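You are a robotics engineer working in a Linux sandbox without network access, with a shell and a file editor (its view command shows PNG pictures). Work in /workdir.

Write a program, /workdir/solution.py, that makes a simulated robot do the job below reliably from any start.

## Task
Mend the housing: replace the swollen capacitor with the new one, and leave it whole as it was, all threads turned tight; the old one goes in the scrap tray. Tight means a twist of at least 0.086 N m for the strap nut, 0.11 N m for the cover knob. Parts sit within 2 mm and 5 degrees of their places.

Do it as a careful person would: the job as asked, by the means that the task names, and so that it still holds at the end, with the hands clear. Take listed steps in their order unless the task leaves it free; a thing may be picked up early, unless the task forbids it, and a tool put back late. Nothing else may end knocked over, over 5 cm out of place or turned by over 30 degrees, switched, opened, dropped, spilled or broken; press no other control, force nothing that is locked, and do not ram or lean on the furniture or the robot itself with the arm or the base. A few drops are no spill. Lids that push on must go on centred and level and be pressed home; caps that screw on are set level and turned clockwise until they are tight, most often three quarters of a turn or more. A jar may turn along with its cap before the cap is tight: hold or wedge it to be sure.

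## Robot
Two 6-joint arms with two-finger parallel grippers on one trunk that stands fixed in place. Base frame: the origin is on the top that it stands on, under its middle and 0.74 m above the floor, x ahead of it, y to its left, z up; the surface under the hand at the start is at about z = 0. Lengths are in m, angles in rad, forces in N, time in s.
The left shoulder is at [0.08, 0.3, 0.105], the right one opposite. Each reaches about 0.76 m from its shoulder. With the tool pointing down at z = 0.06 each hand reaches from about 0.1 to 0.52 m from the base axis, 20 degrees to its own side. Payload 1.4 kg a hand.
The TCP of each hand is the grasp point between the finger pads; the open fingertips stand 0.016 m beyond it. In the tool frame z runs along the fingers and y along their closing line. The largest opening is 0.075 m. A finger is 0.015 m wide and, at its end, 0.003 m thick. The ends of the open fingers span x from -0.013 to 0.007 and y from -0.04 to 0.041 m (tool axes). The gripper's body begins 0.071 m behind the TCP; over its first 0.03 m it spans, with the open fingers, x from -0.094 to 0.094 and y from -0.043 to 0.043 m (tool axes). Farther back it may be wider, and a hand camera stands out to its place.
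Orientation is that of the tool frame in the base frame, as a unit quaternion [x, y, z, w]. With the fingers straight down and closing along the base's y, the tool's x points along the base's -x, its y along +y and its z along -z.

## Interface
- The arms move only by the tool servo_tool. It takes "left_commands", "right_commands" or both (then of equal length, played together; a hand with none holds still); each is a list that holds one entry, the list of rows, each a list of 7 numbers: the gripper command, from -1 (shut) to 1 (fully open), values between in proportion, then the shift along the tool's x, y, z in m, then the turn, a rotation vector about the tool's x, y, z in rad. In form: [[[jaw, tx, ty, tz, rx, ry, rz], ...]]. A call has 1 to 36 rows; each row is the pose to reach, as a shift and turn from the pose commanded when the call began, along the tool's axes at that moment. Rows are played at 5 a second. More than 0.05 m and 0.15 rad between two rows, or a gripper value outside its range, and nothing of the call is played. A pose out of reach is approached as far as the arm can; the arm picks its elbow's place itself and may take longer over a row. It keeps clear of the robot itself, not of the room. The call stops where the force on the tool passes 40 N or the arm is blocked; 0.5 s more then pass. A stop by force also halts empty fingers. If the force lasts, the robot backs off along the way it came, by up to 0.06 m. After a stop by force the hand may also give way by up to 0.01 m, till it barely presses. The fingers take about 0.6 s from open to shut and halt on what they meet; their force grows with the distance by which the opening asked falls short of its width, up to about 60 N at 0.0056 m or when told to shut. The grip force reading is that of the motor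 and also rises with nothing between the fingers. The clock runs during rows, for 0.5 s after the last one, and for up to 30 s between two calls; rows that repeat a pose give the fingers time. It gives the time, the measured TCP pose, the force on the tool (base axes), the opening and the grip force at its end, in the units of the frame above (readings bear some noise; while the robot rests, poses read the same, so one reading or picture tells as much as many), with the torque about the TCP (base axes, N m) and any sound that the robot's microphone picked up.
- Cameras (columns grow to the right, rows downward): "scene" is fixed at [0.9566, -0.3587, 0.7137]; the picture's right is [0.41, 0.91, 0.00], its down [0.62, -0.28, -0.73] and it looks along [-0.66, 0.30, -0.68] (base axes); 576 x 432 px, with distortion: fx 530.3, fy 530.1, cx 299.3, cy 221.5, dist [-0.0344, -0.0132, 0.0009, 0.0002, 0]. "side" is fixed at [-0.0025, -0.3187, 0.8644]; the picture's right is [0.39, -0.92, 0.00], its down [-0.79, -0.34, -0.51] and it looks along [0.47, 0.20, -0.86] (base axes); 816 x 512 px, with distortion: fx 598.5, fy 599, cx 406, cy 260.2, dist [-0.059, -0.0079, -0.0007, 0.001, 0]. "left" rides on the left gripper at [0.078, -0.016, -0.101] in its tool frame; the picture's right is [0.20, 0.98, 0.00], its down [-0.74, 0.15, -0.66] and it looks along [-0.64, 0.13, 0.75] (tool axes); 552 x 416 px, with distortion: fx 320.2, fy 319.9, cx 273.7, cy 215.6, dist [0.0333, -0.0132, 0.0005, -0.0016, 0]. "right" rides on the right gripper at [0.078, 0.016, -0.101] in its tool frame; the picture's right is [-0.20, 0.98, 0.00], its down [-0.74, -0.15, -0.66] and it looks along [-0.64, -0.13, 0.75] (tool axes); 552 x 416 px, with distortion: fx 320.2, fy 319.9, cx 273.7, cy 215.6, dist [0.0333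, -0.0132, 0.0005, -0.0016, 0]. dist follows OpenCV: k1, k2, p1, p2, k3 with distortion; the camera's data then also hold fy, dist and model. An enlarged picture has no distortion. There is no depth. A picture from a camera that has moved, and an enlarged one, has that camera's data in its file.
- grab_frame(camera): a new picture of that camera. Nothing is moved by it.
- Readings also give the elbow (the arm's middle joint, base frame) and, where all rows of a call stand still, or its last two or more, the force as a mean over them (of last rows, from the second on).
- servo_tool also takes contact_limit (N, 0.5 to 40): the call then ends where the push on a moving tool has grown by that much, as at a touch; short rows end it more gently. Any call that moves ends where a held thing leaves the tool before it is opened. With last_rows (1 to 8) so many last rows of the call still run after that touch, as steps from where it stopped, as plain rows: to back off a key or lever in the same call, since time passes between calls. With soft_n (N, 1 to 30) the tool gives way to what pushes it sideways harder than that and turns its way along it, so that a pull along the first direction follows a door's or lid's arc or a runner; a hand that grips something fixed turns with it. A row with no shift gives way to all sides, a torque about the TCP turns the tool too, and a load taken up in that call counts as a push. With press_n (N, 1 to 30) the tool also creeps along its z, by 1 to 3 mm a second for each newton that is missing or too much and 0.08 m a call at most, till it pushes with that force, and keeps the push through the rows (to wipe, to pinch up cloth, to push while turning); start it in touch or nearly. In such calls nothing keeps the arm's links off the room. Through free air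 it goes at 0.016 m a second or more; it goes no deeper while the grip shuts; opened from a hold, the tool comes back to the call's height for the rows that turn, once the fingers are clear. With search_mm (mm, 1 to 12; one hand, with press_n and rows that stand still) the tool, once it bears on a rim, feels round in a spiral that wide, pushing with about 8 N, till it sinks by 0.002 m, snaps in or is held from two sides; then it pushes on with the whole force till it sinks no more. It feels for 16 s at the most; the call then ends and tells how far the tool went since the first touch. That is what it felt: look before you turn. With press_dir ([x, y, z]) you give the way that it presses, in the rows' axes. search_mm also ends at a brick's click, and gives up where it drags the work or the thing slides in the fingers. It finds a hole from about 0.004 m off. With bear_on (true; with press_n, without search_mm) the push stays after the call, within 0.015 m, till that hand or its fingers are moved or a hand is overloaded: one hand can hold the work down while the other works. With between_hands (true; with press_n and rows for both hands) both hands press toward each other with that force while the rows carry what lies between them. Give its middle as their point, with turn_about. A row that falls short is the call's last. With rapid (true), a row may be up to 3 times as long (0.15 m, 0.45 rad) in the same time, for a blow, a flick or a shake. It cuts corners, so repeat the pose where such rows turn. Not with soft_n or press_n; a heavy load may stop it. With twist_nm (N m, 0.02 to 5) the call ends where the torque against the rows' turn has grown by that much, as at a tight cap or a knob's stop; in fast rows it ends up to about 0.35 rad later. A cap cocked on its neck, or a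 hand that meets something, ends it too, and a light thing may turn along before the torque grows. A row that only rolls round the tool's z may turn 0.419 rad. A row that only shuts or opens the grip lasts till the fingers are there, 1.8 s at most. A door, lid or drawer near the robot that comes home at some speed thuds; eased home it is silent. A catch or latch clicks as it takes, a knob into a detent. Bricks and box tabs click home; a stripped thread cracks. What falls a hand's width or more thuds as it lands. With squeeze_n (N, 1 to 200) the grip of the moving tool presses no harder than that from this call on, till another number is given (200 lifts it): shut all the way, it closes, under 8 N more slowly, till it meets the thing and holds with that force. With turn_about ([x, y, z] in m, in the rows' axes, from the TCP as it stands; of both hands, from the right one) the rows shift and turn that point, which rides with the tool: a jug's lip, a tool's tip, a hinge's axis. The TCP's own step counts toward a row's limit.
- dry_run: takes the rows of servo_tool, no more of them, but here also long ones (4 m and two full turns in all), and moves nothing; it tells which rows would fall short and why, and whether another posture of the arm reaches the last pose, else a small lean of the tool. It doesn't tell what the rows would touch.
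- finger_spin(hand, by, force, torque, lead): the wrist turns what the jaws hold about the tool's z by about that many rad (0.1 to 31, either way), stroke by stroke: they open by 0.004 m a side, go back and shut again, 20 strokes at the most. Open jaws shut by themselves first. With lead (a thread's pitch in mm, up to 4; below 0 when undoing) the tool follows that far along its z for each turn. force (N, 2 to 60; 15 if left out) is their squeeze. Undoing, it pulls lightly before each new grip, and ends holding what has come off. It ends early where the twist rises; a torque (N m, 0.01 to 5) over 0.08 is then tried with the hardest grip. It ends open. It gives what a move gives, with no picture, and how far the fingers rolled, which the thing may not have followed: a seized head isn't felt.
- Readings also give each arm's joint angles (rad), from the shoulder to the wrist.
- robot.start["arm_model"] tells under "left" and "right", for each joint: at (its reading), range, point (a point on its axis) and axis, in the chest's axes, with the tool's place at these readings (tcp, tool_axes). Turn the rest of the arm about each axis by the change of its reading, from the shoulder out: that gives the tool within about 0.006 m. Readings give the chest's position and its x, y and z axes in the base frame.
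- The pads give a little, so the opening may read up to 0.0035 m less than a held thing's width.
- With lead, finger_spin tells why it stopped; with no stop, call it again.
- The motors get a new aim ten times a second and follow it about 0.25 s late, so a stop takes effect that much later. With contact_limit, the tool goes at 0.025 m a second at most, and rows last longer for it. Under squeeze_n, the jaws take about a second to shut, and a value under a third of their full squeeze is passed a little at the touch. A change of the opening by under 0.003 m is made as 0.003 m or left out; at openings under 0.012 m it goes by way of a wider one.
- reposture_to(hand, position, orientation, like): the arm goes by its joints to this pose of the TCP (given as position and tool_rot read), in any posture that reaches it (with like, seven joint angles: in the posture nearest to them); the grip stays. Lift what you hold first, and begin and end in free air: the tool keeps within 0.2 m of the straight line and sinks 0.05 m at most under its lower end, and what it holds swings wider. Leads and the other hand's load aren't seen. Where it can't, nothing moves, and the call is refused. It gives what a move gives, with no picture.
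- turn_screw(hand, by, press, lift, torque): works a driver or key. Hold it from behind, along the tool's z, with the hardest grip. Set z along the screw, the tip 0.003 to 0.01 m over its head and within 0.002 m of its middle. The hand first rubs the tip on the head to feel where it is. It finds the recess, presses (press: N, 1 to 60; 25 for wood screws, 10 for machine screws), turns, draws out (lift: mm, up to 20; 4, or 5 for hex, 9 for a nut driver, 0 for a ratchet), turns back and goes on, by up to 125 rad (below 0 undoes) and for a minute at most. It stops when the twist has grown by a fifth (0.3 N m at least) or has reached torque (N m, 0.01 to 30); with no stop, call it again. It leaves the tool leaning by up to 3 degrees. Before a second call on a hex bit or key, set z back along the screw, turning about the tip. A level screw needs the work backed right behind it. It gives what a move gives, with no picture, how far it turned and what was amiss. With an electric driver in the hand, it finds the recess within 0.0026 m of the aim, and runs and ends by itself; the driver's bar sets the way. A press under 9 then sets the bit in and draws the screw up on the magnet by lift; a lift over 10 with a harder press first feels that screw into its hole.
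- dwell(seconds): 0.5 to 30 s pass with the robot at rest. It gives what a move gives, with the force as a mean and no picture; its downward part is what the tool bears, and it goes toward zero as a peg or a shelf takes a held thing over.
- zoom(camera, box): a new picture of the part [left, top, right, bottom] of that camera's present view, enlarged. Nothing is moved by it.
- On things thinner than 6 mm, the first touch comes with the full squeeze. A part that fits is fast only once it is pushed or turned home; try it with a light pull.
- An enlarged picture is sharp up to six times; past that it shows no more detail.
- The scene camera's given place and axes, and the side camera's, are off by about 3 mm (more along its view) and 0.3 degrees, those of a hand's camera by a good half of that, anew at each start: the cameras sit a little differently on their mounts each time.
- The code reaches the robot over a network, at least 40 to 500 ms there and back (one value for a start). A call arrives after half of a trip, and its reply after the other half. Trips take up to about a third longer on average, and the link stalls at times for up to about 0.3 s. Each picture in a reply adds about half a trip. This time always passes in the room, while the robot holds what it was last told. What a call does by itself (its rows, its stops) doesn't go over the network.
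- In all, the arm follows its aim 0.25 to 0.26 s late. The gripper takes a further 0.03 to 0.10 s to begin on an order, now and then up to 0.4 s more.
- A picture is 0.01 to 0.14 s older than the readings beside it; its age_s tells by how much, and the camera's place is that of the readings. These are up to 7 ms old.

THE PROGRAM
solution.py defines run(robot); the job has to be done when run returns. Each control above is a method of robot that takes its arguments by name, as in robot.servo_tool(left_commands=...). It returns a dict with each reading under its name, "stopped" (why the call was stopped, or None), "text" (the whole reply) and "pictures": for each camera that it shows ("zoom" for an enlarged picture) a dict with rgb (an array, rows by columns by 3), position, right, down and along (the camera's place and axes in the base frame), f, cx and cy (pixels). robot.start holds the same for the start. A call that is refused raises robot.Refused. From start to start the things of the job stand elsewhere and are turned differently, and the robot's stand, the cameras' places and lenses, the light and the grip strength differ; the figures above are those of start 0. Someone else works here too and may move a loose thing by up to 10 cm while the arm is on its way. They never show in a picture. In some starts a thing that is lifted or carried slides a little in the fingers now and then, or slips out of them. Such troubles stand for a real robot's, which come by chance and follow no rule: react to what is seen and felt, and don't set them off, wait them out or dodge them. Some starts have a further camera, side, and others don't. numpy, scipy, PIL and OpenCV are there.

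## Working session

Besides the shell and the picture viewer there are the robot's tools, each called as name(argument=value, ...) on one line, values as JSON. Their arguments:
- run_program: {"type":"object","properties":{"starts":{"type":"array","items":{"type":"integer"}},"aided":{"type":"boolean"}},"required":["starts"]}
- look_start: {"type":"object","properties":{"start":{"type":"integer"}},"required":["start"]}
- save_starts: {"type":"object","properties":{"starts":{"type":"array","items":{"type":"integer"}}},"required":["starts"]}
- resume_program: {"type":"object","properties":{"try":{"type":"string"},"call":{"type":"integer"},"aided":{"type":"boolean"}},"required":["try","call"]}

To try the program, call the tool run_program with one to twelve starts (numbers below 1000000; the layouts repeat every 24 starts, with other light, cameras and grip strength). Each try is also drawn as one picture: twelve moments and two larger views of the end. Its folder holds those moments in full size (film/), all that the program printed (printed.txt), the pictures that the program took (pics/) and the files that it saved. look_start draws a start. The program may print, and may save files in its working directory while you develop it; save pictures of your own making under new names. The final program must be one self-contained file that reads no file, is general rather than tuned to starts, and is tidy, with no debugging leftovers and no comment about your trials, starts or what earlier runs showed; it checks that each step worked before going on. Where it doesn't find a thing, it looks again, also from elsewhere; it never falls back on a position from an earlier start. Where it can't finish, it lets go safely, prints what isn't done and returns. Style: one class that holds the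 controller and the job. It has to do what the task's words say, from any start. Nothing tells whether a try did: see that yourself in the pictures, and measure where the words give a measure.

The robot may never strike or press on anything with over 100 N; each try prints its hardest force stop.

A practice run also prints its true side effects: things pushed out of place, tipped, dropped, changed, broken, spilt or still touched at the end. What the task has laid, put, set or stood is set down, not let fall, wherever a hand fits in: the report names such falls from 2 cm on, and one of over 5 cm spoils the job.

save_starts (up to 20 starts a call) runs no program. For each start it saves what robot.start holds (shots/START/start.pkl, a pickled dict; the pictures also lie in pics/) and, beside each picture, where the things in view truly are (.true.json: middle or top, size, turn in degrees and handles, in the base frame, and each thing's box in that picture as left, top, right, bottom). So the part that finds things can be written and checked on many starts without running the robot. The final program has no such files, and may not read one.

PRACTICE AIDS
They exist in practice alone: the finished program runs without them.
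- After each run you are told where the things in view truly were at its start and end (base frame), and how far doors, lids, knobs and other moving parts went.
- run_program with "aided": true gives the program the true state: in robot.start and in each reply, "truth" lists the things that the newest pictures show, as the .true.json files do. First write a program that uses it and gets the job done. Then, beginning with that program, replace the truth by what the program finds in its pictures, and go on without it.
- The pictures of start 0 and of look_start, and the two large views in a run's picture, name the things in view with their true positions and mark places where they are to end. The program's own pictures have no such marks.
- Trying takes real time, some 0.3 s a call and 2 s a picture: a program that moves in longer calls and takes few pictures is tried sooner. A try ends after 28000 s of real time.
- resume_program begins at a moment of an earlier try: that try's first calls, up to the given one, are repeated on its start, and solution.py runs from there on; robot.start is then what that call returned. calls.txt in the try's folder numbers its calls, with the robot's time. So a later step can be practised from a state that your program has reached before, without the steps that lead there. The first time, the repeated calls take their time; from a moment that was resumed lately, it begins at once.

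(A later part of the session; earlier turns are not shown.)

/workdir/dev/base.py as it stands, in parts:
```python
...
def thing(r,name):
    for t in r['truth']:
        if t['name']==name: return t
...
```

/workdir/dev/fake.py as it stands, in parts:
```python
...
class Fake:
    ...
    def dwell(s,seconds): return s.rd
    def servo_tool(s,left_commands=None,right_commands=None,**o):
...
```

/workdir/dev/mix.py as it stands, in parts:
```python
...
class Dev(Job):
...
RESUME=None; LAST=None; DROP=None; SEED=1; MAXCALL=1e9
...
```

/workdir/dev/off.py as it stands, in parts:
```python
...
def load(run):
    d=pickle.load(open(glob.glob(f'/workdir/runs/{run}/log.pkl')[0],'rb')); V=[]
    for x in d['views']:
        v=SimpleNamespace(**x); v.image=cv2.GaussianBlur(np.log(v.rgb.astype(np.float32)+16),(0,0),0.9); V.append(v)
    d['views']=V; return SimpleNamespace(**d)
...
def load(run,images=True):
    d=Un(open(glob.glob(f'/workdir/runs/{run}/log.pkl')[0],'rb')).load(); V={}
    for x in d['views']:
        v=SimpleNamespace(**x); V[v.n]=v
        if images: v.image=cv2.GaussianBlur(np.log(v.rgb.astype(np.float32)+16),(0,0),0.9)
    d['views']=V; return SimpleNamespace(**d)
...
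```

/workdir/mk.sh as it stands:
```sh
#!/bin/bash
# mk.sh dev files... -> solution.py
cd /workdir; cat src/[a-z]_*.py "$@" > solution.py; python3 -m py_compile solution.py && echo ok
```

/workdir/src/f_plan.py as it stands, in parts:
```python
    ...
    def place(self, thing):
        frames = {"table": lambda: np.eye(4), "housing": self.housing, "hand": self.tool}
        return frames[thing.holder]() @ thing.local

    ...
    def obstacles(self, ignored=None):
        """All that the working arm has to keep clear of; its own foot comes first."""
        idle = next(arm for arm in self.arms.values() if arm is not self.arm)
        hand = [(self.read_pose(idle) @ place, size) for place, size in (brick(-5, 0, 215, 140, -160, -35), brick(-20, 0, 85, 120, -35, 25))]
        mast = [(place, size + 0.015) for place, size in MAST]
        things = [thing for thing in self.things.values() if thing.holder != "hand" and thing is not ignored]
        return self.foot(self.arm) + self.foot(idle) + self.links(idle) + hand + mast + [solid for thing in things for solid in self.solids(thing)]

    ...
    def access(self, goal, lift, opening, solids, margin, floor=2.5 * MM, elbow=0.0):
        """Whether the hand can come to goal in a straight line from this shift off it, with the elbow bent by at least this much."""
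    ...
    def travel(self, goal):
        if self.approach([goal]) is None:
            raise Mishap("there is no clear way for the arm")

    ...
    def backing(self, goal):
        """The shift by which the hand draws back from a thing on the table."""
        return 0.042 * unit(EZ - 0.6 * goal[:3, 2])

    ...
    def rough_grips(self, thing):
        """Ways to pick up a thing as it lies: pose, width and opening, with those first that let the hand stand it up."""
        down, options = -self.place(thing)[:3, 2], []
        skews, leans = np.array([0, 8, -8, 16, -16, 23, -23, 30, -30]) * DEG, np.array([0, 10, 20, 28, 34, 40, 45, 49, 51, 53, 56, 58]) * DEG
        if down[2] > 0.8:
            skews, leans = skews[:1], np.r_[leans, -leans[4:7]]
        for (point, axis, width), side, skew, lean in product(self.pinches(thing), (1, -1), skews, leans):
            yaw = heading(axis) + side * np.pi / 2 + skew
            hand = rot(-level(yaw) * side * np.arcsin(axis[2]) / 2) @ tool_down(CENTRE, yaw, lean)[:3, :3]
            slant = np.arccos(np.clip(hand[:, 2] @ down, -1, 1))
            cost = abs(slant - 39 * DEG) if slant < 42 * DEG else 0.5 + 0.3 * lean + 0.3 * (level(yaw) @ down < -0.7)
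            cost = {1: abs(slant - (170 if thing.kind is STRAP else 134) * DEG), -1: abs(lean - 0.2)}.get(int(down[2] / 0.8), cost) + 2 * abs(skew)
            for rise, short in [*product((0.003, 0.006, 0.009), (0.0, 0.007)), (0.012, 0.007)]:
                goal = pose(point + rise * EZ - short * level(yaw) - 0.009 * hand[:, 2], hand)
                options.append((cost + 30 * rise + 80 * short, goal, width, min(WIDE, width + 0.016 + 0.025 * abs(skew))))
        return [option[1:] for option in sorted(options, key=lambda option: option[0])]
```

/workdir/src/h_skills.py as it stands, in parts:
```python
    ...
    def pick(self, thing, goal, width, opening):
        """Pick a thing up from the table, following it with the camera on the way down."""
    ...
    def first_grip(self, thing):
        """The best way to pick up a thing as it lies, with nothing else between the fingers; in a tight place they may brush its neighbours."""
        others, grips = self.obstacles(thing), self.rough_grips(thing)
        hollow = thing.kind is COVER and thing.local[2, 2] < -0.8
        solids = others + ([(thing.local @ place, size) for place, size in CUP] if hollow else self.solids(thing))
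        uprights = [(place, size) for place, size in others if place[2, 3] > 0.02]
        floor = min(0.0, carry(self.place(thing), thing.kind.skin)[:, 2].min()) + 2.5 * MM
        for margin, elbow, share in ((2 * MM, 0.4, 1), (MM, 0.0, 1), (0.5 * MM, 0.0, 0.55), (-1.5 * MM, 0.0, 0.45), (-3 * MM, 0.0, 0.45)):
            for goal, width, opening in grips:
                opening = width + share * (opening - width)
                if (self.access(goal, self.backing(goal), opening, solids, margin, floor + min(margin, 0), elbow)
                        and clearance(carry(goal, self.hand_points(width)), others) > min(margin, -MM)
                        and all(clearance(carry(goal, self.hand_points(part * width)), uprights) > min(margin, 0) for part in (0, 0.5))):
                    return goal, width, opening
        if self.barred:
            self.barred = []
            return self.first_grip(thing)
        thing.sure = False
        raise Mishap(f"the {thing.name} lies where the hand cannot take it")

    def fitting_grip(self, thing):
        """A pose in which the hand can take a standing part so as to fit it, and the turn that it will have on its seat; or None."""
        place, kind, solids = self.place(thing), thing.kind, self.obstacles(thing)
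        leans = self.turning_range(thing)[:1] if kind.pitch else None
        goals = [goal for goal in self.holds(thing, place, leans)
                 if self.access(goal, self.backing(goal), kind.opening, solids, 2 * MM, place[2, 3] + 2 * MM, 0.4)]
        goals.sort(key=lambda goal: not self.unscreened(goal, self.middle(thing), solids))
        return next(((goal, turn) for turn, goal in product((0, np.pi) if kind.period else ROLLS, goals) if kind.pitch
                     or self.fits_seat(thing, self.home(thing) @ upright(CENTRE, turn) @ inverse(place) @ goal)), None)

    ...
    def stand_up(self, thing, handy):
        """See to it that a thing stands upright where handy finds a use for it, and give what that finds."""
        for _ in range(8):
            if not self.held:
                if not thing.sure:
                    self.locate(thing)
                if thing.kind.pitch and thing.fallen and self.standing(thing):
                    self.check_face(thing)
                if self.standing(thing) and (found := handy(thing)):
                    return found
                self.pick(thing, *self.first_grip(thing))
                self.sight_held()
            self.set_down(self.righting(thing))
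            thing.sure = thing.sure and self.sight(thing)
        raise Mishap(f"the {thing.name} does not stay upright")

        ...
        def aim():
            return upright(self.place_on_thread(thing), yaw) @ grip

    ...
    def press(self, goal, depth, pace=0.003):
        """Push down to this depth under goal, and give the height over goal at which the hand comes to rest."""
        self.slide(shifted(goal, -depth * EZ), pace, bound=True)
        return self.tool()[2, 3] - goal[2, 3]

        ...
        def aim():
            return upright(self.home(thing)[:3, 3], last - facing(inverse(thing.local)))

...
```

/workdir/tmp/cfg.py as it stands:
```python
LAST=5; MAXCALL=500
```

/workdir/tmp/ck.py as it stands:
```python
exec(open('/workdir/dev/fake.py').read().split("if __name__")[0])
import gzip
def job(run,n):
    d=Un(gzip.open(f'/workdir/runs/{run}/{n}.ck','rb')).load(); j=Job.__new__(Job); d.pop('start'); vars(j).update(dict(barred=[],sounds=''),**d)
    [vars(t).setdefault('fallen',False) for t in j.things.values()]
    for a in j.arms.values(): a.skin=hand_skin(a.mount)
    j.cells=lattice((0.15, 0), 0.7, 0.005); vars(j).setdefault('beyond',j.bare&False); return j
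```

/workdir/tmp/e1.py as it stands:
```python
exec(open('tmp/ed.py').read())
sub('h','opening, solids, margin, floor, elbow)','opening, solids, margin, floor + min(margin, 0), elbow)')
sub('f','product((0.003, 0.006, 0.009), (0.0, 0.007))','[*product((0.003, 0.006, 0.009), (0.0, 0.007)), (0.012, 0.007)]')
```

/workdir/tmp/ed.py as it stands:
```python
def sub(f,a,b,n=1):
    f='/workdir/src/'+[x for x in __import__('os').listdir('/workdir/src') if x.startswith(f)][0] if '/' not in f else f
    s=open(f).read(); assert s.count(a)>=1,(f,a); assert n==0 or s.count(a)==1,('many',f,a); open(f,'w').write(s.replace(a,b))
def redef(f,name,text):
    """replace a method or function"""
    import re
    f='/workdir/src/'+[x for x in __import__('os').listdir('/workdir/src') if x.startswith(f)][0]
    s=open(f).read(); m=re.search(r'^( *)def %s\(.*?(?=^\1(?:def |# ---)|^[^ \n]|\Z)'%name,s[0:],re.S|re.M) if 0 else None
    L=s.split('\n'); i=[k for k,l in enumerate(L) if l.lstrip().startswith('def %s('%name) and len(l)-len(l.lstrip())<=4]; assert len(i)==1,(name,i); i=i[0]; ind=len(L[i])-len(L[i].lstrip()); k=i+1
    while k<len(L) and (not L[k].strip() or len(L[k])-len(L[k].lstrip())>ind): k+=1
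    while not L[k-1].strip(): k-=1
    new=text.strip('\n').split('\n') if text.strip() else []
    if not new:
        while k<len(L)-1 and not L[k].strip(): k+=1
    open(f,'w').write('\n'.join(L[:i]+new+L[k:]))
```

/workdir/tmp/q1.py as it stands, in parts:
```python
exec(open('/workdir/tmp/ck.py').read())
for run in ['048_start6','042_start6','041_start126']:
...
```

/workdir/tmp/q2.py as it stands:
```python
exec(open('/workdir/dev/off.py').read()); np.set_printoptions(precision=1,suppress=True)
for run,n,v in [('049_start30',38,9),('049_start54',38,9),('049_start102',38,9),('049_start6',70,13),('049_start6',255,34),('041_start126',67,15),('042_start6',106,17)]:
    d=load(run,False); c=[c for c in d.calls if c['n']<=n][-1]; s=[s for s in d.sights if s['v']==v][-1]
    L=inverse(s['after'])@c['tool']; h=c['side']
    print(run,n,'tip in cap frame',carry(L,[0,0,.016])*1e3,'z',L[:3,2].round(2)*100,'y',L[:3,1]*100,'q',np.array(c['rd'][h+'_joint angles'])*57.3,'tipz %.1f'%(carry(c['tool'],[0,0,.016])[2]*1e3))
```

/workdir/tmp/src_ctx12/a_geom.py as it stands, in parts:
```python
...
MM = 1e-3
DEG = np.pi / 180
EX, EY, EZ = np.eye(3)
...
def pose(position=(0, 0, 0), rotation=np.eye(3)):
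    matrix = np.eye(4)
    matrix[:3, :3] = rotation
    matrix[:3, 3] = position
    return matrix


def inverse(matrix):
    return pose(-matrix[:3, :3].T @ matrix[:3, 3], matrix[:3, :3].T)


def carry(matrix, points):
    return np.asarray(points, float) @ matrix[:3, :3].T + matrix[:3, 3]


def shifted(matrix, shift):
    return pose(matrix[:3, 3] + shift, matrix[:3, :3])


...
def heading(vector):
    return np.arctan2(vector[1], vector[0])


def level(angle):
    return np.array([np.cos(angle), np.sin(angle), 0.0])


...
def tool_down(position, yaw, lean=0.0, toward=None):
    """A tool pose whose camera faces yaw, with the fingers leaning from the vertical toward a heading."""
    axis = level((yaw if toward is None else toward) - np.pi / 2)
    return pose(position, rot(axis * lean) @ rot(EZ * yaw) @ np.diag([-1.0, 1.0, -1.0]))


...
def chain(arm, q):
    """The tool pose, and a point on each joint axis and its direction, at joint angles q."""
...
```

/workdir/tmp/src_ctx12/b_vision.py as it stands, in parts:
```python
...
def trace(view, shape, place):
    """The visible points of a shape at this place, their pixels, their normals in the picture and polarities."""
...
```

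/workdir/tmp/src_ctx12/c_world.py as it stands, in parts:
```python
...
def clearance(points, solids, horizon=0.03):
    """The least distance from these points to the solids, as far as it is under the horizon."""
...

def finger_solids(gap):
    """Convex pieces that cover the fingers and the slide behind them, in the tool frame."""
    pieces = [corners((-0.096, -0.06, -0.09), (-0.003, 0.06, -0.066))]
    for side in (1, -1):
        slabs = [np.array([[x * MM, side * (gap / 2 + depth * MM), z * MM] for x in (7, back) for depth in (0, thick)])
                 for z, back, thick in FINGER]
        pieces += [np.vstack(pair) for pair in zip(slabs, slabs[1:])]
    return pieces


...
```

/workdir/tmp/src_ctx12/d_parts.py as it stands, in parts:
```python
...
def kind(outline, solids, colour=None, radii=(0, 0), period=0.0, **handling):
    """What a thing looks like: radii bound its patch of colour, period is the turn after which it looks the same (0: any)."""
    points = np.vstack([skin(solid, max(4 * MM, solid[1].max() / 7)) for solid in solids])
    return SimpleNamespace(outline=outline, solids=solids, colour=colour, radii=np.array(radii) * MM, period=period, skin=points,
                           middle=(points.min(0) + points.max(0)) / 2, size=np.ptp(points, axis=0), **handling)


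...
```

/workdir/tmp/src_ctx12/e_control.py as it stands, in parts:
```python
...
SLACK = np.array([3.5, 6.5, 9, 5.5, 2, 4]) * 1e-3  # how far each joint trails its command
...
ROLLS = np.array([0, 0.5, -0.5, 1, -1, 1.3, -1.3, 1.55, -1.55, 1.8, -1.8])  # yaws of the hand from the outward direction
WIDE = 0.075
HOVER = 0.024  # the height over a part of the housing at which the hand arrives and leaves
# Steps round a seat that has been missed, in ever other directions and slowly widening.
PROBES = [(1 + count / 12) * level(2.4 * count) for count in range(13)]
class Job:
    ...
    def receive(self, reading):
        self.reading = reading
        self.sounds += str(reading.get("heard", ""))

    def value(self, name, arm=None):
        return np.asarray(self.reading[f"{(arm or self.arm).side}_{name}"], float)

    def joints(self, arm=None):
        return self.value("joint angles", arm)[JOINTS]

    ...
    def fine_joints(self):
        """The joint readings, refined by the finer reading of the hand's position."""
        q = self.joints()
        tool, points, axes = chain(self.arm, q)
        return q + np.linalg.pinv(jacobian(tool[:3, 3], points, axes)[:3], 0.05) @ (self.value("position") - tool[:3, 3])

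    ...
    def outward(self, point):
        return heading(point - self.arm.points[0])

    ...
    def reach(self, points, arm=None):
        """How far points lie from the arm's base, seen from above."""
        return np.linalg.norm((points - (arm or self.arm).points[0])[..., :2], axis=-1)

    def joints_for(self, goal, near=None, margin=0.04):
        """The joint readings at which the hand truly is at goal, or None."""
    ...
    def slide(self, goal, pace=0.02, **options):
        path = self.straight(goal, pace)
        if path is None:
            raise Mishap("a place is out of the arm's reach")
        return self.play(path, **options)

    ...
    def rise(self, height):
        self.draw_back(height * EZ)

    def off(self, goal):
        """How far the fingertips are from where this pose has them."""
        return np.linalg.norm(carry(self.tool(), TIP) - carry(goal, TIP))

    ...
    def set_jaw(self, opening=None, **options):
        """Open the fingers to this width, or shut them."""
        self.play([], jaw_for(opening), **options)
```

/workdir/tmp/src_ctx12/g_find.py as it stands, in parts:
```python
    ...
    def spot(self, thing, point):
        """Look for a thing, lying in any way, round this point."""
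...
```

```bash
cd /workdir; cat src/a_geom.py | sed -n 95,165p; cat tmp/r.sh; sed -n 26,44p runs/049_start102/calls.txt | cut -c1-200
```

```text
    """A tool pose whose camera faces yaw, with the fingers leaning from the vertical toward a heading."""
    axis = level((yaw if toward is None else toward) - np.pi / 2)
    return pose(position, rot(axis * lean) @ rot(EZ * yaw) @ np.diag([-1.0, 1.0, -1.0]))


def tip_at(point, yaw, lean=0.0):
    """The tool pose that has this point between the ends of the fingers."""
    return tool_down(point, yaw, lean) @ pose(-TIP)


def facing(tool):
    """The yaw of a tool pose."""
    return heading(tool[:3, 1]) - np.pi / 2


def raising(direction):
    """The least rotation that makes this direction point up."""
    axis = np.cross(direction, EZ)
    size = np.linalg.norm(axis)
    return rot((axis / size if size > 1e-6 else EX) * np.arctan2(size, direction[2]))


def about(point, angle):
    """A turn round the upright line through a point."""
    return upright(point, angle) @ pose(-np.asarray(point))


def corners(low, high):
    return np.array([[x, y, z] for x in (low[0], high[0]) for y in (low[1], high[1]) for z in (low[2], high[2])], float)


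def chain(arm, q):
    """The tool pose, and a point on each joint axis and its direction, at joint angles q."""
    turn, shift, points, axes = np.eye(3), np.zeros(3), [], []
    for point, axis, angle in zip(arm.points, arm.axes, q - arm.at):
        points.append(turn @ point + shift)
        axes.append(turn @ axis)
        turn = turn @ rot(axis * angle)
        shift = points[-1] - turn @ point
    return pose(shift, turn) @ arm.tool, np.array(points), np.array(axes)


def jacobian(tip, points, axes):
    return np.vstack([np.cross(axes, tip - points).T, axes.T])


def solve_joints(arm, goal, q, margin=0.03):
    """Joint angles near q that put the tool at goal, or None."""
    weight = np.array([1, 1, 1, 0.2, 0.2, 0.2])
    before = np.inf
    for count in range(40):
        tool, points, axes = chain(arm, q)
        error = difference(goal, tool) * weight
        size = np.linalg.norm(error)
        if size < 0.02 * MM:
            return q
        if count > 6 and size > 0.97 * before:
            break
        before = size
        rates = jacobian(tool[:3, 3], points, axes) * weight[:, None]
        step = np.linalg.solve(rates.T @ rates + 1e-5 * np.eye(6), rates.T @ error)
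        q = np.clip(q + step / max(1, 2 * np.abs(step).max()), arm.low + margin, arm.high - margin)
    return None


def gravity_torques(tool, points, axes):
    """Roughly what the arm's own weight asks of each joint."""
    centres = np.vstack([points[0], (points[1:5] + points[2:6]) / 2, points[5] + 0.03 * tool[:3, 2]])
    weights = -9.81 * np.array([0, 1.2, 0.9, 0.4, 0.35, 0.6])[:, None] * EZ
    return np.array([axes[j] @ np.cross(centres[j:] - points[j], weights[j:]).sum(0) for j in range(6)])

# r.sh run step [last]: build for a resume
cd /workdir; echo "RESUME=('$1',$2); LAST=${3:-None}" > tmp/cfg.py; ./mk.sh dev/mix.py tmp/cfg.py $4; grep -m1 "STEP $2 " runs/$1/trace.txt
26 55.6 s servo_tool
27 57.0 s dwell
28 57.4 s zoom
29 59.2 s servo_tool
30 60.6 s dwell
31 61.8 s servo_tool
32 63.2 s dwell
33 64.5 s dwell
34 65.6 s servo_tool
35 67.0 s dwell
36 68.2 s servo_tool
37 69.6 s dwell
38 71.1 s dwell
39 74.0 s servo_tool
40 75.5 s dwell
41 76.8 s dwell
42 78.3 s servo_tool
43 79.7 s dwell
44 81.8 s servo_tool
```

```bash
cd /workdir; cat > solution.py <<'E'
import numpy as np
from scipy.spatial.transform import Rotation as R
np.set_printoptions(precision=1,suppress=True,linewidth=170)
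def run(robot):
    st=dict(r=robot.start)
    def show(tag,r):
        st['r']=r; p=np.array(r['right_position'])
        print('%-10s t%.1f'%(tag,r['t']),'r %.1f z %.1f'%(np.hypot(p[0]-.06,p[1]+.3)*1e3,p[2]*1e3),(np.array(r['right_joint angles'])[[1,3,4]]*1e3).round(),r['stopped'] or '',[l[-80:] for l in r['text'].split('\n') if 'short' in l or 'reach' in l])
    def move(dr,dz,n=1,rep=0,dw=3):
        r=st['r']; p=np.array(r['right_position']); o=np.array([p[0]-.06,p[1]+.3,0]); o/=np.linalg.norm(o)
        d=R.from_quat(r['right_tool_rot']).inv().apply((o*dr+[0,0,dz]))*1e-3
        rows=[[.78,*(d*(k+1)/n).tolist(),0,0,0] for k in range(n)]; rows+=rows[-1:]*rep
        show('mv%d,%d+%d'%(dr,dz,rep),robot.servo_tool(right_commands=[rows]))
        for k in range(dw): show('  dwell',robot.dwell(seconds=.5))
    show('start',robot.start)
    move(0,30,3); move(0,0,dw=1)
    move(8,0); move(0,0,dw=1); move(-8,0); move(0,0,dw=1)
    move(8,0,rep=8,dw=1); move(0,0,dw=1); move(0,-10); move(0,0,dw=1); move(0,10); move(0,0,dw=1)
    move(8,0,4,dw=4); move(0,0,dw=1); move(-8,0,4,dw=4); move(0,0,dw=1)
    for dr,dz in [(0,0),(0,0),(-8,0),(8,0),(0,-10),(0,10)]:
        r=st['r']; p=np.array(r['right_position']); o=np.array([p[0]-.06,p[1]+.3,0]); o/=np.linalg.norm(o)
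        try: show('rep%d,%d'%(dr,dz),robot.reposture_to(hand='right',position=(p+(o*dr+[0,0,dz])*1e-3).tolist(),orientation=r['right_tool_rot'],like=r['right_joint angles']))
        except robot.Refused as e: print('refused',e)
        show('  dwell',robot.dwell(seconds=.5))
E
```

```text
(no output)
```

resume_program(try="049_start102", call=28)

```text
start 102: the program ran to its end; ended at 138 s after 60 calls; force stops 0; side effects: none; picture: runs/050_start102/film.png
truly, at the start (base frame, m): brown switch housing middle [0.379, -0.174, 0.049], turned 37.0 degrees; housing cover middle [0.379, -0.174, 0.052], turned 37.0 degrees; new capacitor middle [0.732, -0.055, 0.023], turned 148.0 degrees; cover knob middle [0.379, -0.174, 0.097], turned 37.0 degrees; scrap top [0.143, -0.122, 0.004], turned -20.0 degrees; switch housing leaflet middle [0.373, 0.124, 0.133], turned 9.0 degrees; scrap tray middle [0.143, -0.122, 0.015], turned -20.0 degrees; spares board middle [0.706, -0.083, 0.01], turned 22.0 degrees
truly, at the end (base frame, m): brown switch housing middle [0.379, -0.174, 0.049], turned 37.0 degrees; housing cover middle [0.379, -0.174, 0.052], turned 37.0 degrees; new capacitor middle [0.732, -0.055, 0.023], turned 148.0 degrees; cover knob middle [0.379, -0.174, 0.097], turned 37.0 degrees; scrap top [0.143, -0.122, 0.004], turned -20.0 degrees; spares board middle [0.706, -0.083, 0.01], turned 22.0 degrees; switch housing leaflet middle [0.373, 0.124, 0.133], turned 9.0 degrees; teal t-shirt middle [1.121, -0.04, 0.002], its own corners (two of the hem, then the upper outer ends) [[1.381, -0.222, 0.002], [1.381, 0.142, 0.003], [0.994, 0.234, 0.003], [0.994, -0.314, 0.003]], the middle of its top edge [0.897, -0.04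, 0.002], 100% lying open
.6 [1141.  585.  393.]  []
mv8,0+8    t84.2 r 703.1 z 104.8 [1201.  391.  469.]  []
  dwell    t85.6 r 703.1 z 104.5 [1201.  391.  469.]  []
mv0,0+0    t86.7 r 703.2 z 104.5 [1201.  389.  469.]  []
  dwell    t88.1 r 703.2 z 104.5 [1201.  389.  469.]  []
mv0,-10+0  t89.2 r 699.5 z 67.3 [1215.  468.  435.]  []
  dwell    t90.6 r 700.4 z 67.8 [1216.  466.  431.]  []
  dwell    t92.0 r 700.3 z 67.8 [1216.  468.  431.]  []
  dwell    t93.4 r 700.3 z 67.9 [1216.  468.  429.]  []
mv0,0+0    t94.5 r 700.3 z 67.9 [1215.  468.  429.]  []
  dwell    t95.9 r 700.3 z 68.0 [1215.  468.  429.]  []
mv0,10+0   t97.0 r 704.9 z 109.4 [1197.  389.  459.]  []
  dwell    t98.4 r 702.6 z 104.6 [1197.  396.  468.]  []
  dwell    t99.8 r 702.6 z 104.7 [1197.  396.  468.]  []
  dwell    t101.2 r 702.8 z 104.7 [1197.  396.  468.]  []
mv0,0+0    t102.3 r 702.8 z 104.8 [1197.  394.  468.]  []
  dwell    t103.7 r 702.8 z 104.8 [1197.  394.  468.]  []
mv8,0+0    t105.2 r 698.0 z 69.6 [1293.  290.  555.]  ['s the arm can: row 3 (row 3: the arm is stretched; short by 0.004 m and 0.0 rad)']
  dwell    t106.6 r 700.9 z 72.7 [1316.  243.  564.]  []
  dwell    t107.9 r 701.6 z 74.7 [1309.  250.  555.]  []
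  dwell    t109.3 r 701.6 z 74.7 [1309.  250.  555.]  []
  dwell    t110.7 r 701.6 z 74.8 [1309.  250.  555.]  []
mv0,0+0    t111.8 r 701.6 z 74.9 [1309.  251.  555.]  []
  dwell    t113.2 r 701.6 z 74.9 [1309.  251.  555.]  []
mv-8,0+0   t114.9 r 696.0 z 91.8 [1124.  574.  386.]  []
  dwell    t116.3 r 696.1 z 91.1 [1126.  574.  386.]  []
  dwell    t117.7 r 696.1 z 91.0 [1126.  574.  386.]  []
  dwell    t119.1 r 696.1 z 91.0 [1126.  574.  386.]  []
  dwell    t120.5 r 696.0 z 90.9 [1126.  576.  386.]  []
mv0,0+0    t121.5 r 696.0 z 90.9 [1126.  576.  386.]  []
  dwell    t122.9 r 696.0 z 90.8 [1126.  576.  386.]  []
rep0,0     t124.0 r 695.1 z 88.9 [1124.  585.  382.]  []
  dwell    t125.4 r 695.1 z 89.1 [1122.  585.  382.]  []
rep0,0     t126.5 r 695.3 z 85.1 [1126.  590.  377.]  []
  dwell    t127.9 r 694.9 z 84.1 [1124.  595.  375.]  []
rep-8,0    t129.1 r 686.8 z 82.7 [1056.  730.  312.]  []
  dwell    t130.5 r 686.4 z 81.1 [1058.  731.  314.]  []
rep8,0     t131.7 r 693.5 z 83.3 [1115.  618.  365.]  []
  dwell    t133.1 r 693.6 z 83.8 [1114.  616.  365.]  []
rep0,-10   t134.2 r 694.2 z 72.5 [1115.  656.  326.]  []
  dwell    t135.6 r 693.6 z 70.5 [1115.  661.  325.]  []
rep0,10    t136.8 r 693.4 z 81.4 [1114.  627.  358.]  []
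  dwell    t138.2 r 693.4 z 81.8 [1112.  627.  358.]  []
```

```bash
cd /workdir; head -24 runs/050_start102/printed.txt
```

```text
start      t57.4 r 701.3 z 65.9 [1154.  623.  302.]  []
mv0,30+0   t59.2 r 703.6 z 102.4 [1194.  415.  450.]  []
  dwell    t60.6 r 701.9 z 95.1 [1196.  428.  454.]  []
  dwell    t62.0 r 702.0 z 95.2 [1196.  426.  454.]  []
  dwell    t63.4 r 702.0 z 95.4 [1196.  426.  454.]  []
mv0,0+0    t64.4 r 702.1 z 95.5 [1196.  426.  454.]  []
  dwell    t65.8 r 702.1 z 95.9 [1196.  426.  454.]  []
mv8,0+0    t66.9 r 701.1 z 87.6 [1237.  360.  499.]  ['s the arm can: row 1 (row 1: the arm is stretched; short by 0.007 m and 0.0 rad)']
  dwell    t68.3 r 701.1 z 87.8 [1237.  360.  499.]  []
  dwell    t69.6 r 701.0 z 87.7 [1237.  360.  499.]  []
  dwell    t71.1 r 701.0 z 87.6 [1237.  360.  499.]  []
mv0,0+0    t72.2 r 701.0 z 87.5 [1237.  360.  499.]  []
  dwell    t73.7 r 701.0 z 87.5 [1237.  360.  499.]  []
mv-8,0+0   t75.0 r 691.5 z 77.3 [1133.  586.  401.]  []
  dwell    t76.3 r 693.0 z 73.2 [1143.  585.  393.]  []
  dwell    t77.7 r 693.0 z 73.3 [1143.  585.  393.]  []
  dwell    t79.1 r 693.0 z 73.4 [1143.  585.  393.]  []
mv0,0+0    t80.2 r 693.0 z 73.5 [1143.  585.  393.]  []
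  dwell    t81.6 r 693.0 z 73.6 [1141.  585.  393.]  []
mv8,0+8    t84.2 r 703.1 z 104.8 [1201.  391.  469.]  []
  dwell    t85.6 r 703.1 z 104.5 [1201.  391.  469.]  []
mv0,0+0    t86.7 r 703.2 z 104.5 [1201.  389.  469.]  []
  dwell    t88.1 r 703.2 z 104.5 [1201.  389.  469.]  []
mv0,-10+0  t89.2 r 699.5 z 67.3 [1215.  468.  435.]  []
```

```bash
cd /workdir; sed -i "s/s\['v'\]==v/s.v==v/; s/s\['after'\]/s.after/" tmp/q2.py; cat >> tmp/q2.py <<'E'
    c0=[c for c in d.calls if c['n']>n][0]; g=c['rd'][h+'_finger_gap']
    for sd in(1,-1): print('      finger',carry(L,[0,sd*.019,.016])*1e3,end='')
    print('  after shut',carry(inverse(s.after)@c0['tool'],[0,0,.016])*1e3,'gap %.1f'%(c0['rd'][h+'_finger_gap']*1e3), 'cap y axis z %.2f'%s.after[2,1])
E
python3 tmp/q2.py
```

```text
049_start30 38 tip in cap frame [-0.8 -7.8 22.6] z [42. 40. 81.] y [-86.5  -8.4  49.4] q [18.3 71.5  0.  27.7 19.9 79.1 -6.2] tipz 26.9
      finger [-17.2  -9.4  32. ]      finger [15.7 -6.2 13.2]  after shut [  0.3 -16.2  22.5] gap 0.0 cap y axis z -0.99
049_start54 38 tip in cap frame [-4.3 -6.6 19.1] z [34. 42. 84.] y [-92.1  -3.   38.7] q [ 17.4  74.4   0.   21.8  23.5  74.6 -11.3] tipz 29.7
      finger [-21.8  -7.2  26.4]      finger [13.2 -6.  11.7]  after shut [-3.3 -6.2 19.5] gap 1.0 cap y axis z -0.99
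049_start102 38 tip in cap frame [ 0.4 -5.6 23.4] z [43. 43. 79.] y [-86.4  -6.   50. ] q [19.1 70.3  0.  30.8 17.8 82.4 -5.7] tipz 26.7
      finger [-16.   -6.8  32.9]      finger [16.8 -4.5 13.9]  after shut [-0.5 -2.4 23.3] gap 0.0 cap y axis z -0.99
049_start6 70 tip in cap frame [-1.6 -4.3 21.7] z [42. 44. 80.] y [-86.7  -7.3  49.3] q [18.2 71.8  0.  28.  19.4 79.7 -6.3] tipz 21.2
      finger [-18.1  -5.7  31.1]      finger [14.9 -2.9 12.4]  after shut [  0.8 -16.3  21.9] gap 0.0 cap y axis z -0.99
049_start6 255 tip in cap frame [-2.8 -8.6 20.6] z [41. 53. 74.] y [-86.5  -2.3  50.1] q [20.  73.1  0.  24.7 21.2 84.5 -2.4] tipz 23.3
      finger [-19.2  -9.1  30.1]      finger [13.7 -8.2 11. ]  after shut [ -3.  -10.5  20.5] gap 36.9 cap y axis z -1.00
041_start126 67 tip in cap frame [-0.1 -5.2 23.5] z [43. 43. 79.] y [-86.6  -5.   49.7] q [19.1 70.3  0.  31.1 17.2 82.4 -6.2] tipz 25.8
      finger [-16.6  -6.1  33. ]      finger [16.4 -4.3 14.1]  after shut [-1.4  0.6 23.6] gap 37.7 cap y axis z -0.99
042_start6 106 tip in cap frame [-0.6 -4.1 23.1] z [43. 43. 79.] y [-86.5  -6.4  49.8] q [19.1 70.8  0.  30.4 17.6 82.7 -5.4] tipz 24.8
      finger [-17.   -5.3  32.5]      finger [15.9 -2.9 13.6]  after shut [-0.9 -4.3 22.2] gap 36.9 cap y axis z -0.99
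```

```bash
cd /workdir; cat > tmp/q3.py <<'E'
exec(open('/workdir/tmp/ck.py').read())
import os,re
best={}
for f in sorted(glob.glob('runs/04*_start*/4.ck')):
    run=f.split('/')[1]; best.setdefault(int(run.split('start')[1])%24,[]).append(run)
for k in range(24):
    T=json.load(open(glob.glob('shots/%d/pics/*scene*.true.json'%k)[0])); T=T['things'] if isinstance(T,dict) else T
    c=[t for t in T if 'new cap' in t['name']]
    if c:
        c=c[0]; p=np.array(c['centre']); r=min(np.hypot(p[0]-.06,p[1]-s) for s in(.3,-.3))
        print(k,'r %.0f z %.0f tilt %s'%(r*1e3,p[2]*1e3,c.get('tilt')),end=' ')
    else: print(k,'hidden',end=' ');r=0
    if k in best and r>.55:
        j=job(best[k][-1],4); t=j.things['new capacitor']
        try:
            g,w,o=j.first_grip(t); L=inverse(j.place(t))@g; print('tip',carry(L,[0,0,.016])*1e3,'y',L[:3,1]*100,'lean %.0f elbow %.2f'%(np.arccos(-g[2,2])/DEG,j.joints_for(g)[2]),end=' ')
        except Mishap as e: print(e,end=' ')
    print([(x.replace('_start',':'),open('runs/%s/trace.txt'%x).read().split('STEP 5')[0].count('!!')) for x in best.get(k,[])],flush=True)
E
./mk.sh; python3 tmp/q3.py 2>&1 | cut -c1-250
```

```text
ok
0 r 618 z 21 tilt 90 tip [-0.25  4.57 19.25] y [-99.98  -1.82   0.01] lean 51 elbow 1.14 [('042:0', 2), ('047:0', 0), ('048:0', 0)]
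1 r 241 z 21 tilt 90 [('040:73', 0), ('041:121', 0), ('042:1', 0), ('047:1', 0)]
2 r 622 z 17 tilt 114 tip [ 3.93 -2.91 18.49] y [  0.13 -20.92 -97.79] lean 36 elbow 0.74 [('041:122', 0), ('047:2', 0), ('048:2', 0)]
3 r 149 z 16 tilt 90 [('041:123', 0), ('041:99', 2), ('042:3', 1), ('048:3', 2)]
4 r 243 z 21 tilt 90 [('041:124', 0), ('042:4', 0), ('047:4', 0)]
5 r 214 z 21 tilt 90 [('041:125', 0)]
6 r 715 z 23 tilt 97 tip [-0.18 -5.12 23.  ] y [-92.04  -6.6   38.53] lean 58 elbow 0.43 [('041:126', 1), ('042:6', 3), ('048:6', 12), ('049:102', 12), ('049:30', 12), ('049:54', 12), ('049:6', 6), ('049:78', 12)]
7 r 664 z 15 tilt 90 tip [ 5.64  0.51 19.29] y [ 13.1    4.71 -99.03] lean 53 elbow 0.53 [('040:103', 8), ('041:103', 0), ('041:127', 0)]
8 r 213 z 23 tilt 97 [('040:104', 2), ('041:128', 1), ('042:8', 1), ('047:8', 1)]
9 r 214 z 21 tilt 90 [('046:129', 0)]
10 r 194 z 16 tilt 79 []
11 r 242 z 21 tilt 90 [('042:11', 3), ('044:131', 0), ('046:131', 0), ('047:11', 0)]
12 r 222 z 21 tilt 90 [('044:132', 8), ('046:132', 0)]
13 r 195 z 16 tilt 90 [('040:109', 0)]
14 r 303 z 14 tilt 65 []
15 r 209 z 21 tilt 90 []
16 r 649 z 21 tilt 90 tip [-1.46  4.77 18.72] y [-27.54  -1.65 -96.12] lean 53 elbow 0.76 [('042:16', 0)]
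17 r 653 z 13 tilt 100 []
18 r 646 z 21 tilt 90 []
19 r 667 z 14 tilt 66 tip [ 5.29 -0.95 20.02] y [-0.05 21.35 97.7 ] lean 50 elbow 0.69 [('040:115', 0)]
20 r 279 z 21 tilt 90 [('040:116', 0)]
21 r 667 z 10 tilt 90 []
22 r 193 z 21 tilt 90 []
23 r 673 z 23 tilt 98 tip [ 5.75  5.16 18.38] y [ 13.93  -6.34 -98.82] lean 56 elbow 0.60 [('040:119', 1)]
```

```bash
cd /workdir; grep -n "JOINTS =" src/*.py; cat > tmp/x1.py <<'E'
def repose(s,q):
    arm,before=s.arm,s.fine_joints()
    aimed=q+np.clip(np.clip(arm.lead,-SLACK,SLACK)+1.5*(q-before),-SLACK,SLACK); aim=chain(arm,aimed)[0]
    s.receive(s.robot.reposture_to(hand=arm.side,position=aim[:3,3].tolist(),orientation=Rotation.from_matrix(aim[:3,:3]).as_quat().tolist(),like=np.insert(aimed,2,0).tolist()))
    p=s.value('position'); s.receive(s.robot.dwell(seconds=.5)); s.drift=np.linalg.norm(s.value('position')-p)
    after=s.fine_joints(); arm.sense=float(np.clip(arm.sense+(after[0]-before[0])/0.003,-1,1)); arm.lead=np.clip(aimed-after,-SLACK,SLACK)
def run(robot):
    s=Dev(robot,RESUME); rng=np.random.default_rng(0); base=s.arm.points[0]*(1,1,0); out=-0.1
    for r in (.62,.66,.68,.69,.698):
        c=tool_down(base+r*level(out)+.085*EZ,out,57*DEG); s.travel(c)
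        goals=[shifted(c,rng.uniform(-1,1)*.004*level(out)+rng.uniform(-1,1)*.012*EZ+rng.uniform(-1,1)*.004*level(out+1.57)) for k in range(5)]
        for mode in 'sr':
            E=[];D=[]
            for g in goals:
                e=[]
                for k in range(2):
                    try:
                        if mode=='s': s.slide(g,.01)
                        else: repose(s,s.joints_for(g,s.joints(),.005)); D.append(s.drift*1e3)
                    except Exception as x: print(repr(x)[:100])
                    e.append(s.off(g)*1e3)
                E.append(e)
            print('r',r,'elbow %.2f'%s.joints_for(c)[2],mode,np.array(E).T[0],np.array(E).T[1],'drift %.1f'%max(D or [0]))
E
bash tmp/r.sh 049_start102 4 None tmp/x1.py
```

```text
src/a_geom.py:17:JOINTS = [0, 1, 3, 4, 5, 6]  # the readings that belong to real joints
ok
17 31 == STEP 4 stand the new capacitor ready real 32
```

resume_program(try="049_start102", call=17)

```text
start 102: the program ran to its end; ended at 292 s after 201 calls; force stops 0; side effects: none; picture: runs/051_start102/film.png
truly, at the start (base frame, m): brown switch housing middle [0.379, -0.174, 0.049], turned 37.0 degrees; housing cover middle [0.379, -0.174, 0.052], turned 37.0 degrees; new capacitor middle [0.732, -0.055, 0.023], turned 148.0 degrees; cover knob middle [0.379, -0.174, 0.097], turned 37.0 degrees; scrap top [0.143, -0.122, 0.004], turned -20.0 degrees; switch housing leaflet middle [0.373, 0.124, 0.133], turned 9.0 degrees; scrap tray middle [0.143, -0.122, 0.015], turned -20.0 degrees; spares board middle [0.706, -0.083, 0.01], turned 22.0 degrees
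truly, at the end (base frame, m): brown switch housing middle [0.379, -0.174, 0.049], turned 37.0 degrees; housing cover middle [0.379, -0.174, 0.052], turned 37.0 degrees; new capacitor middle [0.732, -0.055, 0.023], turned 148.0 degrees; cover knob middle [0.379, -0.174, 0.097], turned 37.0 degrees; scrap top [0.143, -0.122, 0.004], turned -20.0 degrees; switch housing leaflet middle [0.373, 0.124, 0.133], turned 9.0 degrees; spares board middle [0.706, -0.083, 0.01], turned 22.0 degrees
r 0.62 elbow 1.33 s [3.7 5.7 7.9 2.5 4.8] [5.2 1.4 3.  2.1 3.2] drift 0.0
r 0.62 elbow 1.33 r [2.3 4.2 4.1 1.7 4.3] [1.2 3.4 2.1 2.  1.8] drift 4.4
r 0.66 elbow 1.00 s [5.9 5.2 3.1 3.8 1.2] [4.2 4.4 1.5 2.3 1.3] drift 0.0
r 0.66 elbow 1.00 r [4.2 2.2 2.2 5.9 3.1] [0.1 2.8 1.  1.8 1.5] drift 1.1
r 0.68 elbow 0.77 s [6.2 7.3 2.4 4.2 8.2] [6.4 1.7 1.2 2.3 3.1] drift 0.0
r 0.68 elbow 0.77 r [4.2 4.6 1.4 5.5 1.4] [2.8 1.9 1.1 4.6 2.1] drift 1.0
r 0.69 elbow 0.60 s [ 2.6 10.2 10.9  9.7  4. ] [4.4 1.  3.3 4.  1.2] drift 0.0
r 0.69 elbow 0.60 r [4.7 2.8 4.6 9.5 7.4] [1.2 3.  2.9 7.4 2.9] drift 1.8
Mishap("a place is out of the arm's reach")
Mishap("a place is out of the arm's reach")
r 0.698 elbow 0.36 s [ 5.4 11.9 24.6 32.9 18.8] [ 2.1  4.3  4.  10.  18.8] drift 0.0
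TypeError("unsupported operand type(s) for -: 'NoneType' and 'float'")
TypeError("unsupported operand type(s) for -: 'NoneType' and 'float'")
r 0.698 elbow 0.36 r [ 3.9  4.  29.3 10.8  6.4] [ 2.5  2.1 29.3  4.5  6.4] drift 7.6
```

```bash
cd /workdir; grep -n "^TIP" src/*.py; cat > tmp/e2.py <<'E'
exec(open('tmp/ed.py').read())
sub('f','[*product((0.003, 0.006, 0.009), (0.0, 0.007)), (0.012, 0.007)]','product((0.003, 0.006, 0.009), (0.0, 0.007))')
sub('h','floor + min(margin, 0), elbow)','floor, elbow)')
sub('h','''    def fitting_grip(self, thing):''','''    def draw_near(self, thing):
        """Drag a thing that lies at the end of the arm's reach nearer, with the shut fingertips pressed on its top."""
        middle, points, others = self.middle(thing), carry(self.place(thing), thing.kind.skin), self.obstacles(thing)
        out = self.outward(middle)

        def merit(way):
            room = min(clearance(points + share * way + 0.005 * EZ, others) for share in np.linspace(0.2, 1, 5))
            return 3 * min(room, MM) - way @ level(out)

        way = max((-0.04 * level(out + turn) for turn in np.linspace(-1.2, 1.2, 9)), key=merit)
        spots = (middle + share * (way - 0.04 * level(out)) for share in (0.05, 0.1, 0.15))
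        tops = (np.r_[spot[:2], points[np.linalg.norm((points - spot)[:, :2], axis=1) < 0.007, 2].max(initial=0)] for spot in spots)
        goals = (tool_down(top, out, lean) @ pose(-NAIL) for top, lean in product(tops, np.arange(0.6, 1.15, 0.04)))
        goal = next((goal for goal in goals if self.access(goal, self.backing(goal), 0, others, 0.004, 0.01, 0.55)), None)
        if goal is None:
            return False
        self.set_jaw()
        self.travel(shifted(goal, self.backing(goal)))
        self.slide(shifted(goal, 0.01 * EZ), 0.005)
        self.press(goal, 0.008)
        self.slide(shifted(goal, way - 0.008 * EZ), 0.004, bound=True)
        self.rise(0.04)
        thing.sure = False
        return True

    def fitting_grip(self, thing):''')
sub('h','''                    return found
                self.pick(thing, *self.first_grip(thing))''','''                    return found
                if self.reach(self.middle(thing)) > FAR and self.draw_near(thing):
                    continue
                self.pick(thing, *self.first_grip(thing))''')
sub('e','WIDE = 0.075\n','WIDE = 0.075\nFAR = 0.69  # the distance from the arm\'s base beyond which the fingers do not get well round a thing\n')
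sub('c','\n\n\ndef finger_solids','\nNAIL = np.array([7, 0, 15.9]) * MM  # the corner of the shut fingers that is lowest in a leaning hand\n\n\ndef finger_solids')
E
python3 tmp/e2.py; bash tmp/r.sh 049_start102 4 5; cat > tmp/q4.py <<'E'
exec(open('/workdir/tmp/ck.py').read())
for run in ['049_start102','049_start30','049_start54','049_start6','049_start78']:
    j=job(run,4); t=j.things['new capacitor']; L=[]
    j.set_jaw=j.travel=j.rise=lambda *a,**k:None; j.press=lambda g,d:L.append(g); j.slide=lambda g,*a,**k:L.append(g)
    t0=time.time(); print(run,j.draw_near(t),end=' ')
    if L: print('nail in cap',carry(inverse(j.place(t))@L[1],NAIL)*1e3,'lean %.0f elbow %.2f'%(np.arccos(-L[1][2,2])/DEG,j.joints_for(L[1])[2]),'way',heading(L[2][:3,3]-L[1][:3,3])/DEG,'%.0fs'%(time.time()-t0))
E
python3 tmp/q4.py
```

```text
src/a_geom.py:15:TIP = 0.012 * EZ  # the point between the ends of the fingers, in the tool frame
ok
17 31 == STEP 4 stand the new capacitor ready real 32
049_start102 True nail in cap [ -2.3  -10.31  14.14] lean 57 elbow 0.56 way -160.32854062638955 0s
049_start30 True nail in cap [ -2.44 -10.29  13.95] lean 57 elbow 0.58 way -159.6954476849115 0s
049_start54 True nail in cap [ -2.09 -10.33  13.98] lean 57 elbow 0.56 way -160.77126534674048 0s
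049_start6 True nail in cap [ -2.1  -10.36  13.78] lean 57 elbow 0.58 way -160.59223336672085 0s
049_start78 True nail in cap [ -2.1  -10.33  13.95] lean 57 elbow 0.57 way -160.1303990525407 0s
```

```bash
cd /workdir; cat > tmp/e3.py <<'E'
exec(open('tmp/ed.py').read())
sub('h','return 3 * min(room, MM) - way @ level(out)','return 20 * min(room, 0) - way @ level(out)')
E
python3 tmp/e3.py; bash tmp/r.sh 049_start102 4 5;python3 tmp/q4.py
```

```text
ok
17 31 == STEP 4 stand the new capacitor ready real 32
049_start102 True nail in cap [ -3.04 -10.51  15.71] lean 60 elbow 0.71 way 148.1052578118363 0s
049_start30 True nail in cap [ -3.17 -10.52  15.51] lean 57 elbow 0.57 way 148.73835075331448 0s
049_start54 True nail in cap [ -2.85 -10.56  15.53] lean 60 elbow 0.71 way 147.66253309148547 0s
049_start6 True nail in cap [ -2.75 -10.54  14.75] lean 57 elbow 0.57 way 165.03029892542975 0s
049_start78 True nail in cap [ -2.87 -10.57  15.49] lean 57 elbow 0.55 way 148.30339938568528 0s
```

resume_program(try="049_start102", call=17, aided=true)

```text
start 102: the program crashed; ended at 59 s after 14 calls; force stops 0; side effects: none; picture: runs/052_start102/film.png
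truly, at the start (base frame, m): brown switch housing middle [0.379, -0.174, 0.049], turned 37.0 degrees; housing cover middle [0.379, -0.174, 0.052], turned 37.0 degrees; new capacitor middle [0.732, -0.055, 0.023], turned 148.0 degrees; cover knob middle [0.379, -0.174, 0.097], turned 37.0 degrees; scrap top [0.143, -0.122, 0.004], turned -20.0 degrees; switch housing leaflet middle [0.373, 0.124, 0.133], turned 9.0 degrees; scrap tray middle [0.143, -0.122, 0.015], turned -20.0 degrees; spares board middle [0.706, -0.083, 0.01], turned 22.0 degrees
truly, at the end (base frame, m): brown switch housing middle [0.379, -0.174, 0.049], turned 37.0 degrees; housing cover middle [0.379, -0.174, 0.052], turned 37.0 degrees; new capacitor middle [0.732, -0.055, 0.023], turned 149.0 degrees; cover knob middle [0.379, -0.174, 0.097], turned 37.0 degrees; scrap top [0.143, -0.122, 0.004], turned -20.0 degrees; spares board middle [0.706, -0.083, 0.01], turned 22.0 degrees; switch housing leaflet middle [0.373, 0.124, 0.133], turned 9.0 degrees
Traceback (most recent call last):
  File "solution.py", line 2519, in run
    try: j.mend()
         ~~~~~~^^
  File "solution.py", line 2392, in mend
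    self.attempt(step, *(self.things[name] for name in names))
    ~~~~~~~~~~~~^^^^^^^^^^^^^^^^^^^^^^^^^^^^^^^^^^^^^^^^^^^^^^
  File "solution.py", line 2328, in attempt
    return step(*arguments)
  File "solution.py", line 2446, in f
    try: return step(*a)
                ~~~~^^^^
  File "solution.py", line 2369, in prepare
    self.stand_up(new, lambda thing: self.reach(self.middle(thing)) < 0.45)
    ~~~~~~~~~~~~~^^^^^^^^^^^^^^^^^^^^^^^^^^^^^^^^^^^^^^^^^^^^^^^^^^^^^^^^^^
  File "solution.py", line 1952, in stand_up
    self.locate(thing)
    ~~~~~~~~~~~^^^^^^^
  File "solution.py", line 1751, in locate
    self.check_seat(thing)
    ~~~~~~~~~~~~~~~^^^^^^^
  File "solution.py", line 2505, in g
    if t: record('sight',dict(fn=name,name=t.name,kind=t.kind,prior=P,after=Q,v=v.n,square=getattr(t,'square',None)))
                                                                                ^^^
AttributeError: 'NoneType' object has no attribute 'n'
```

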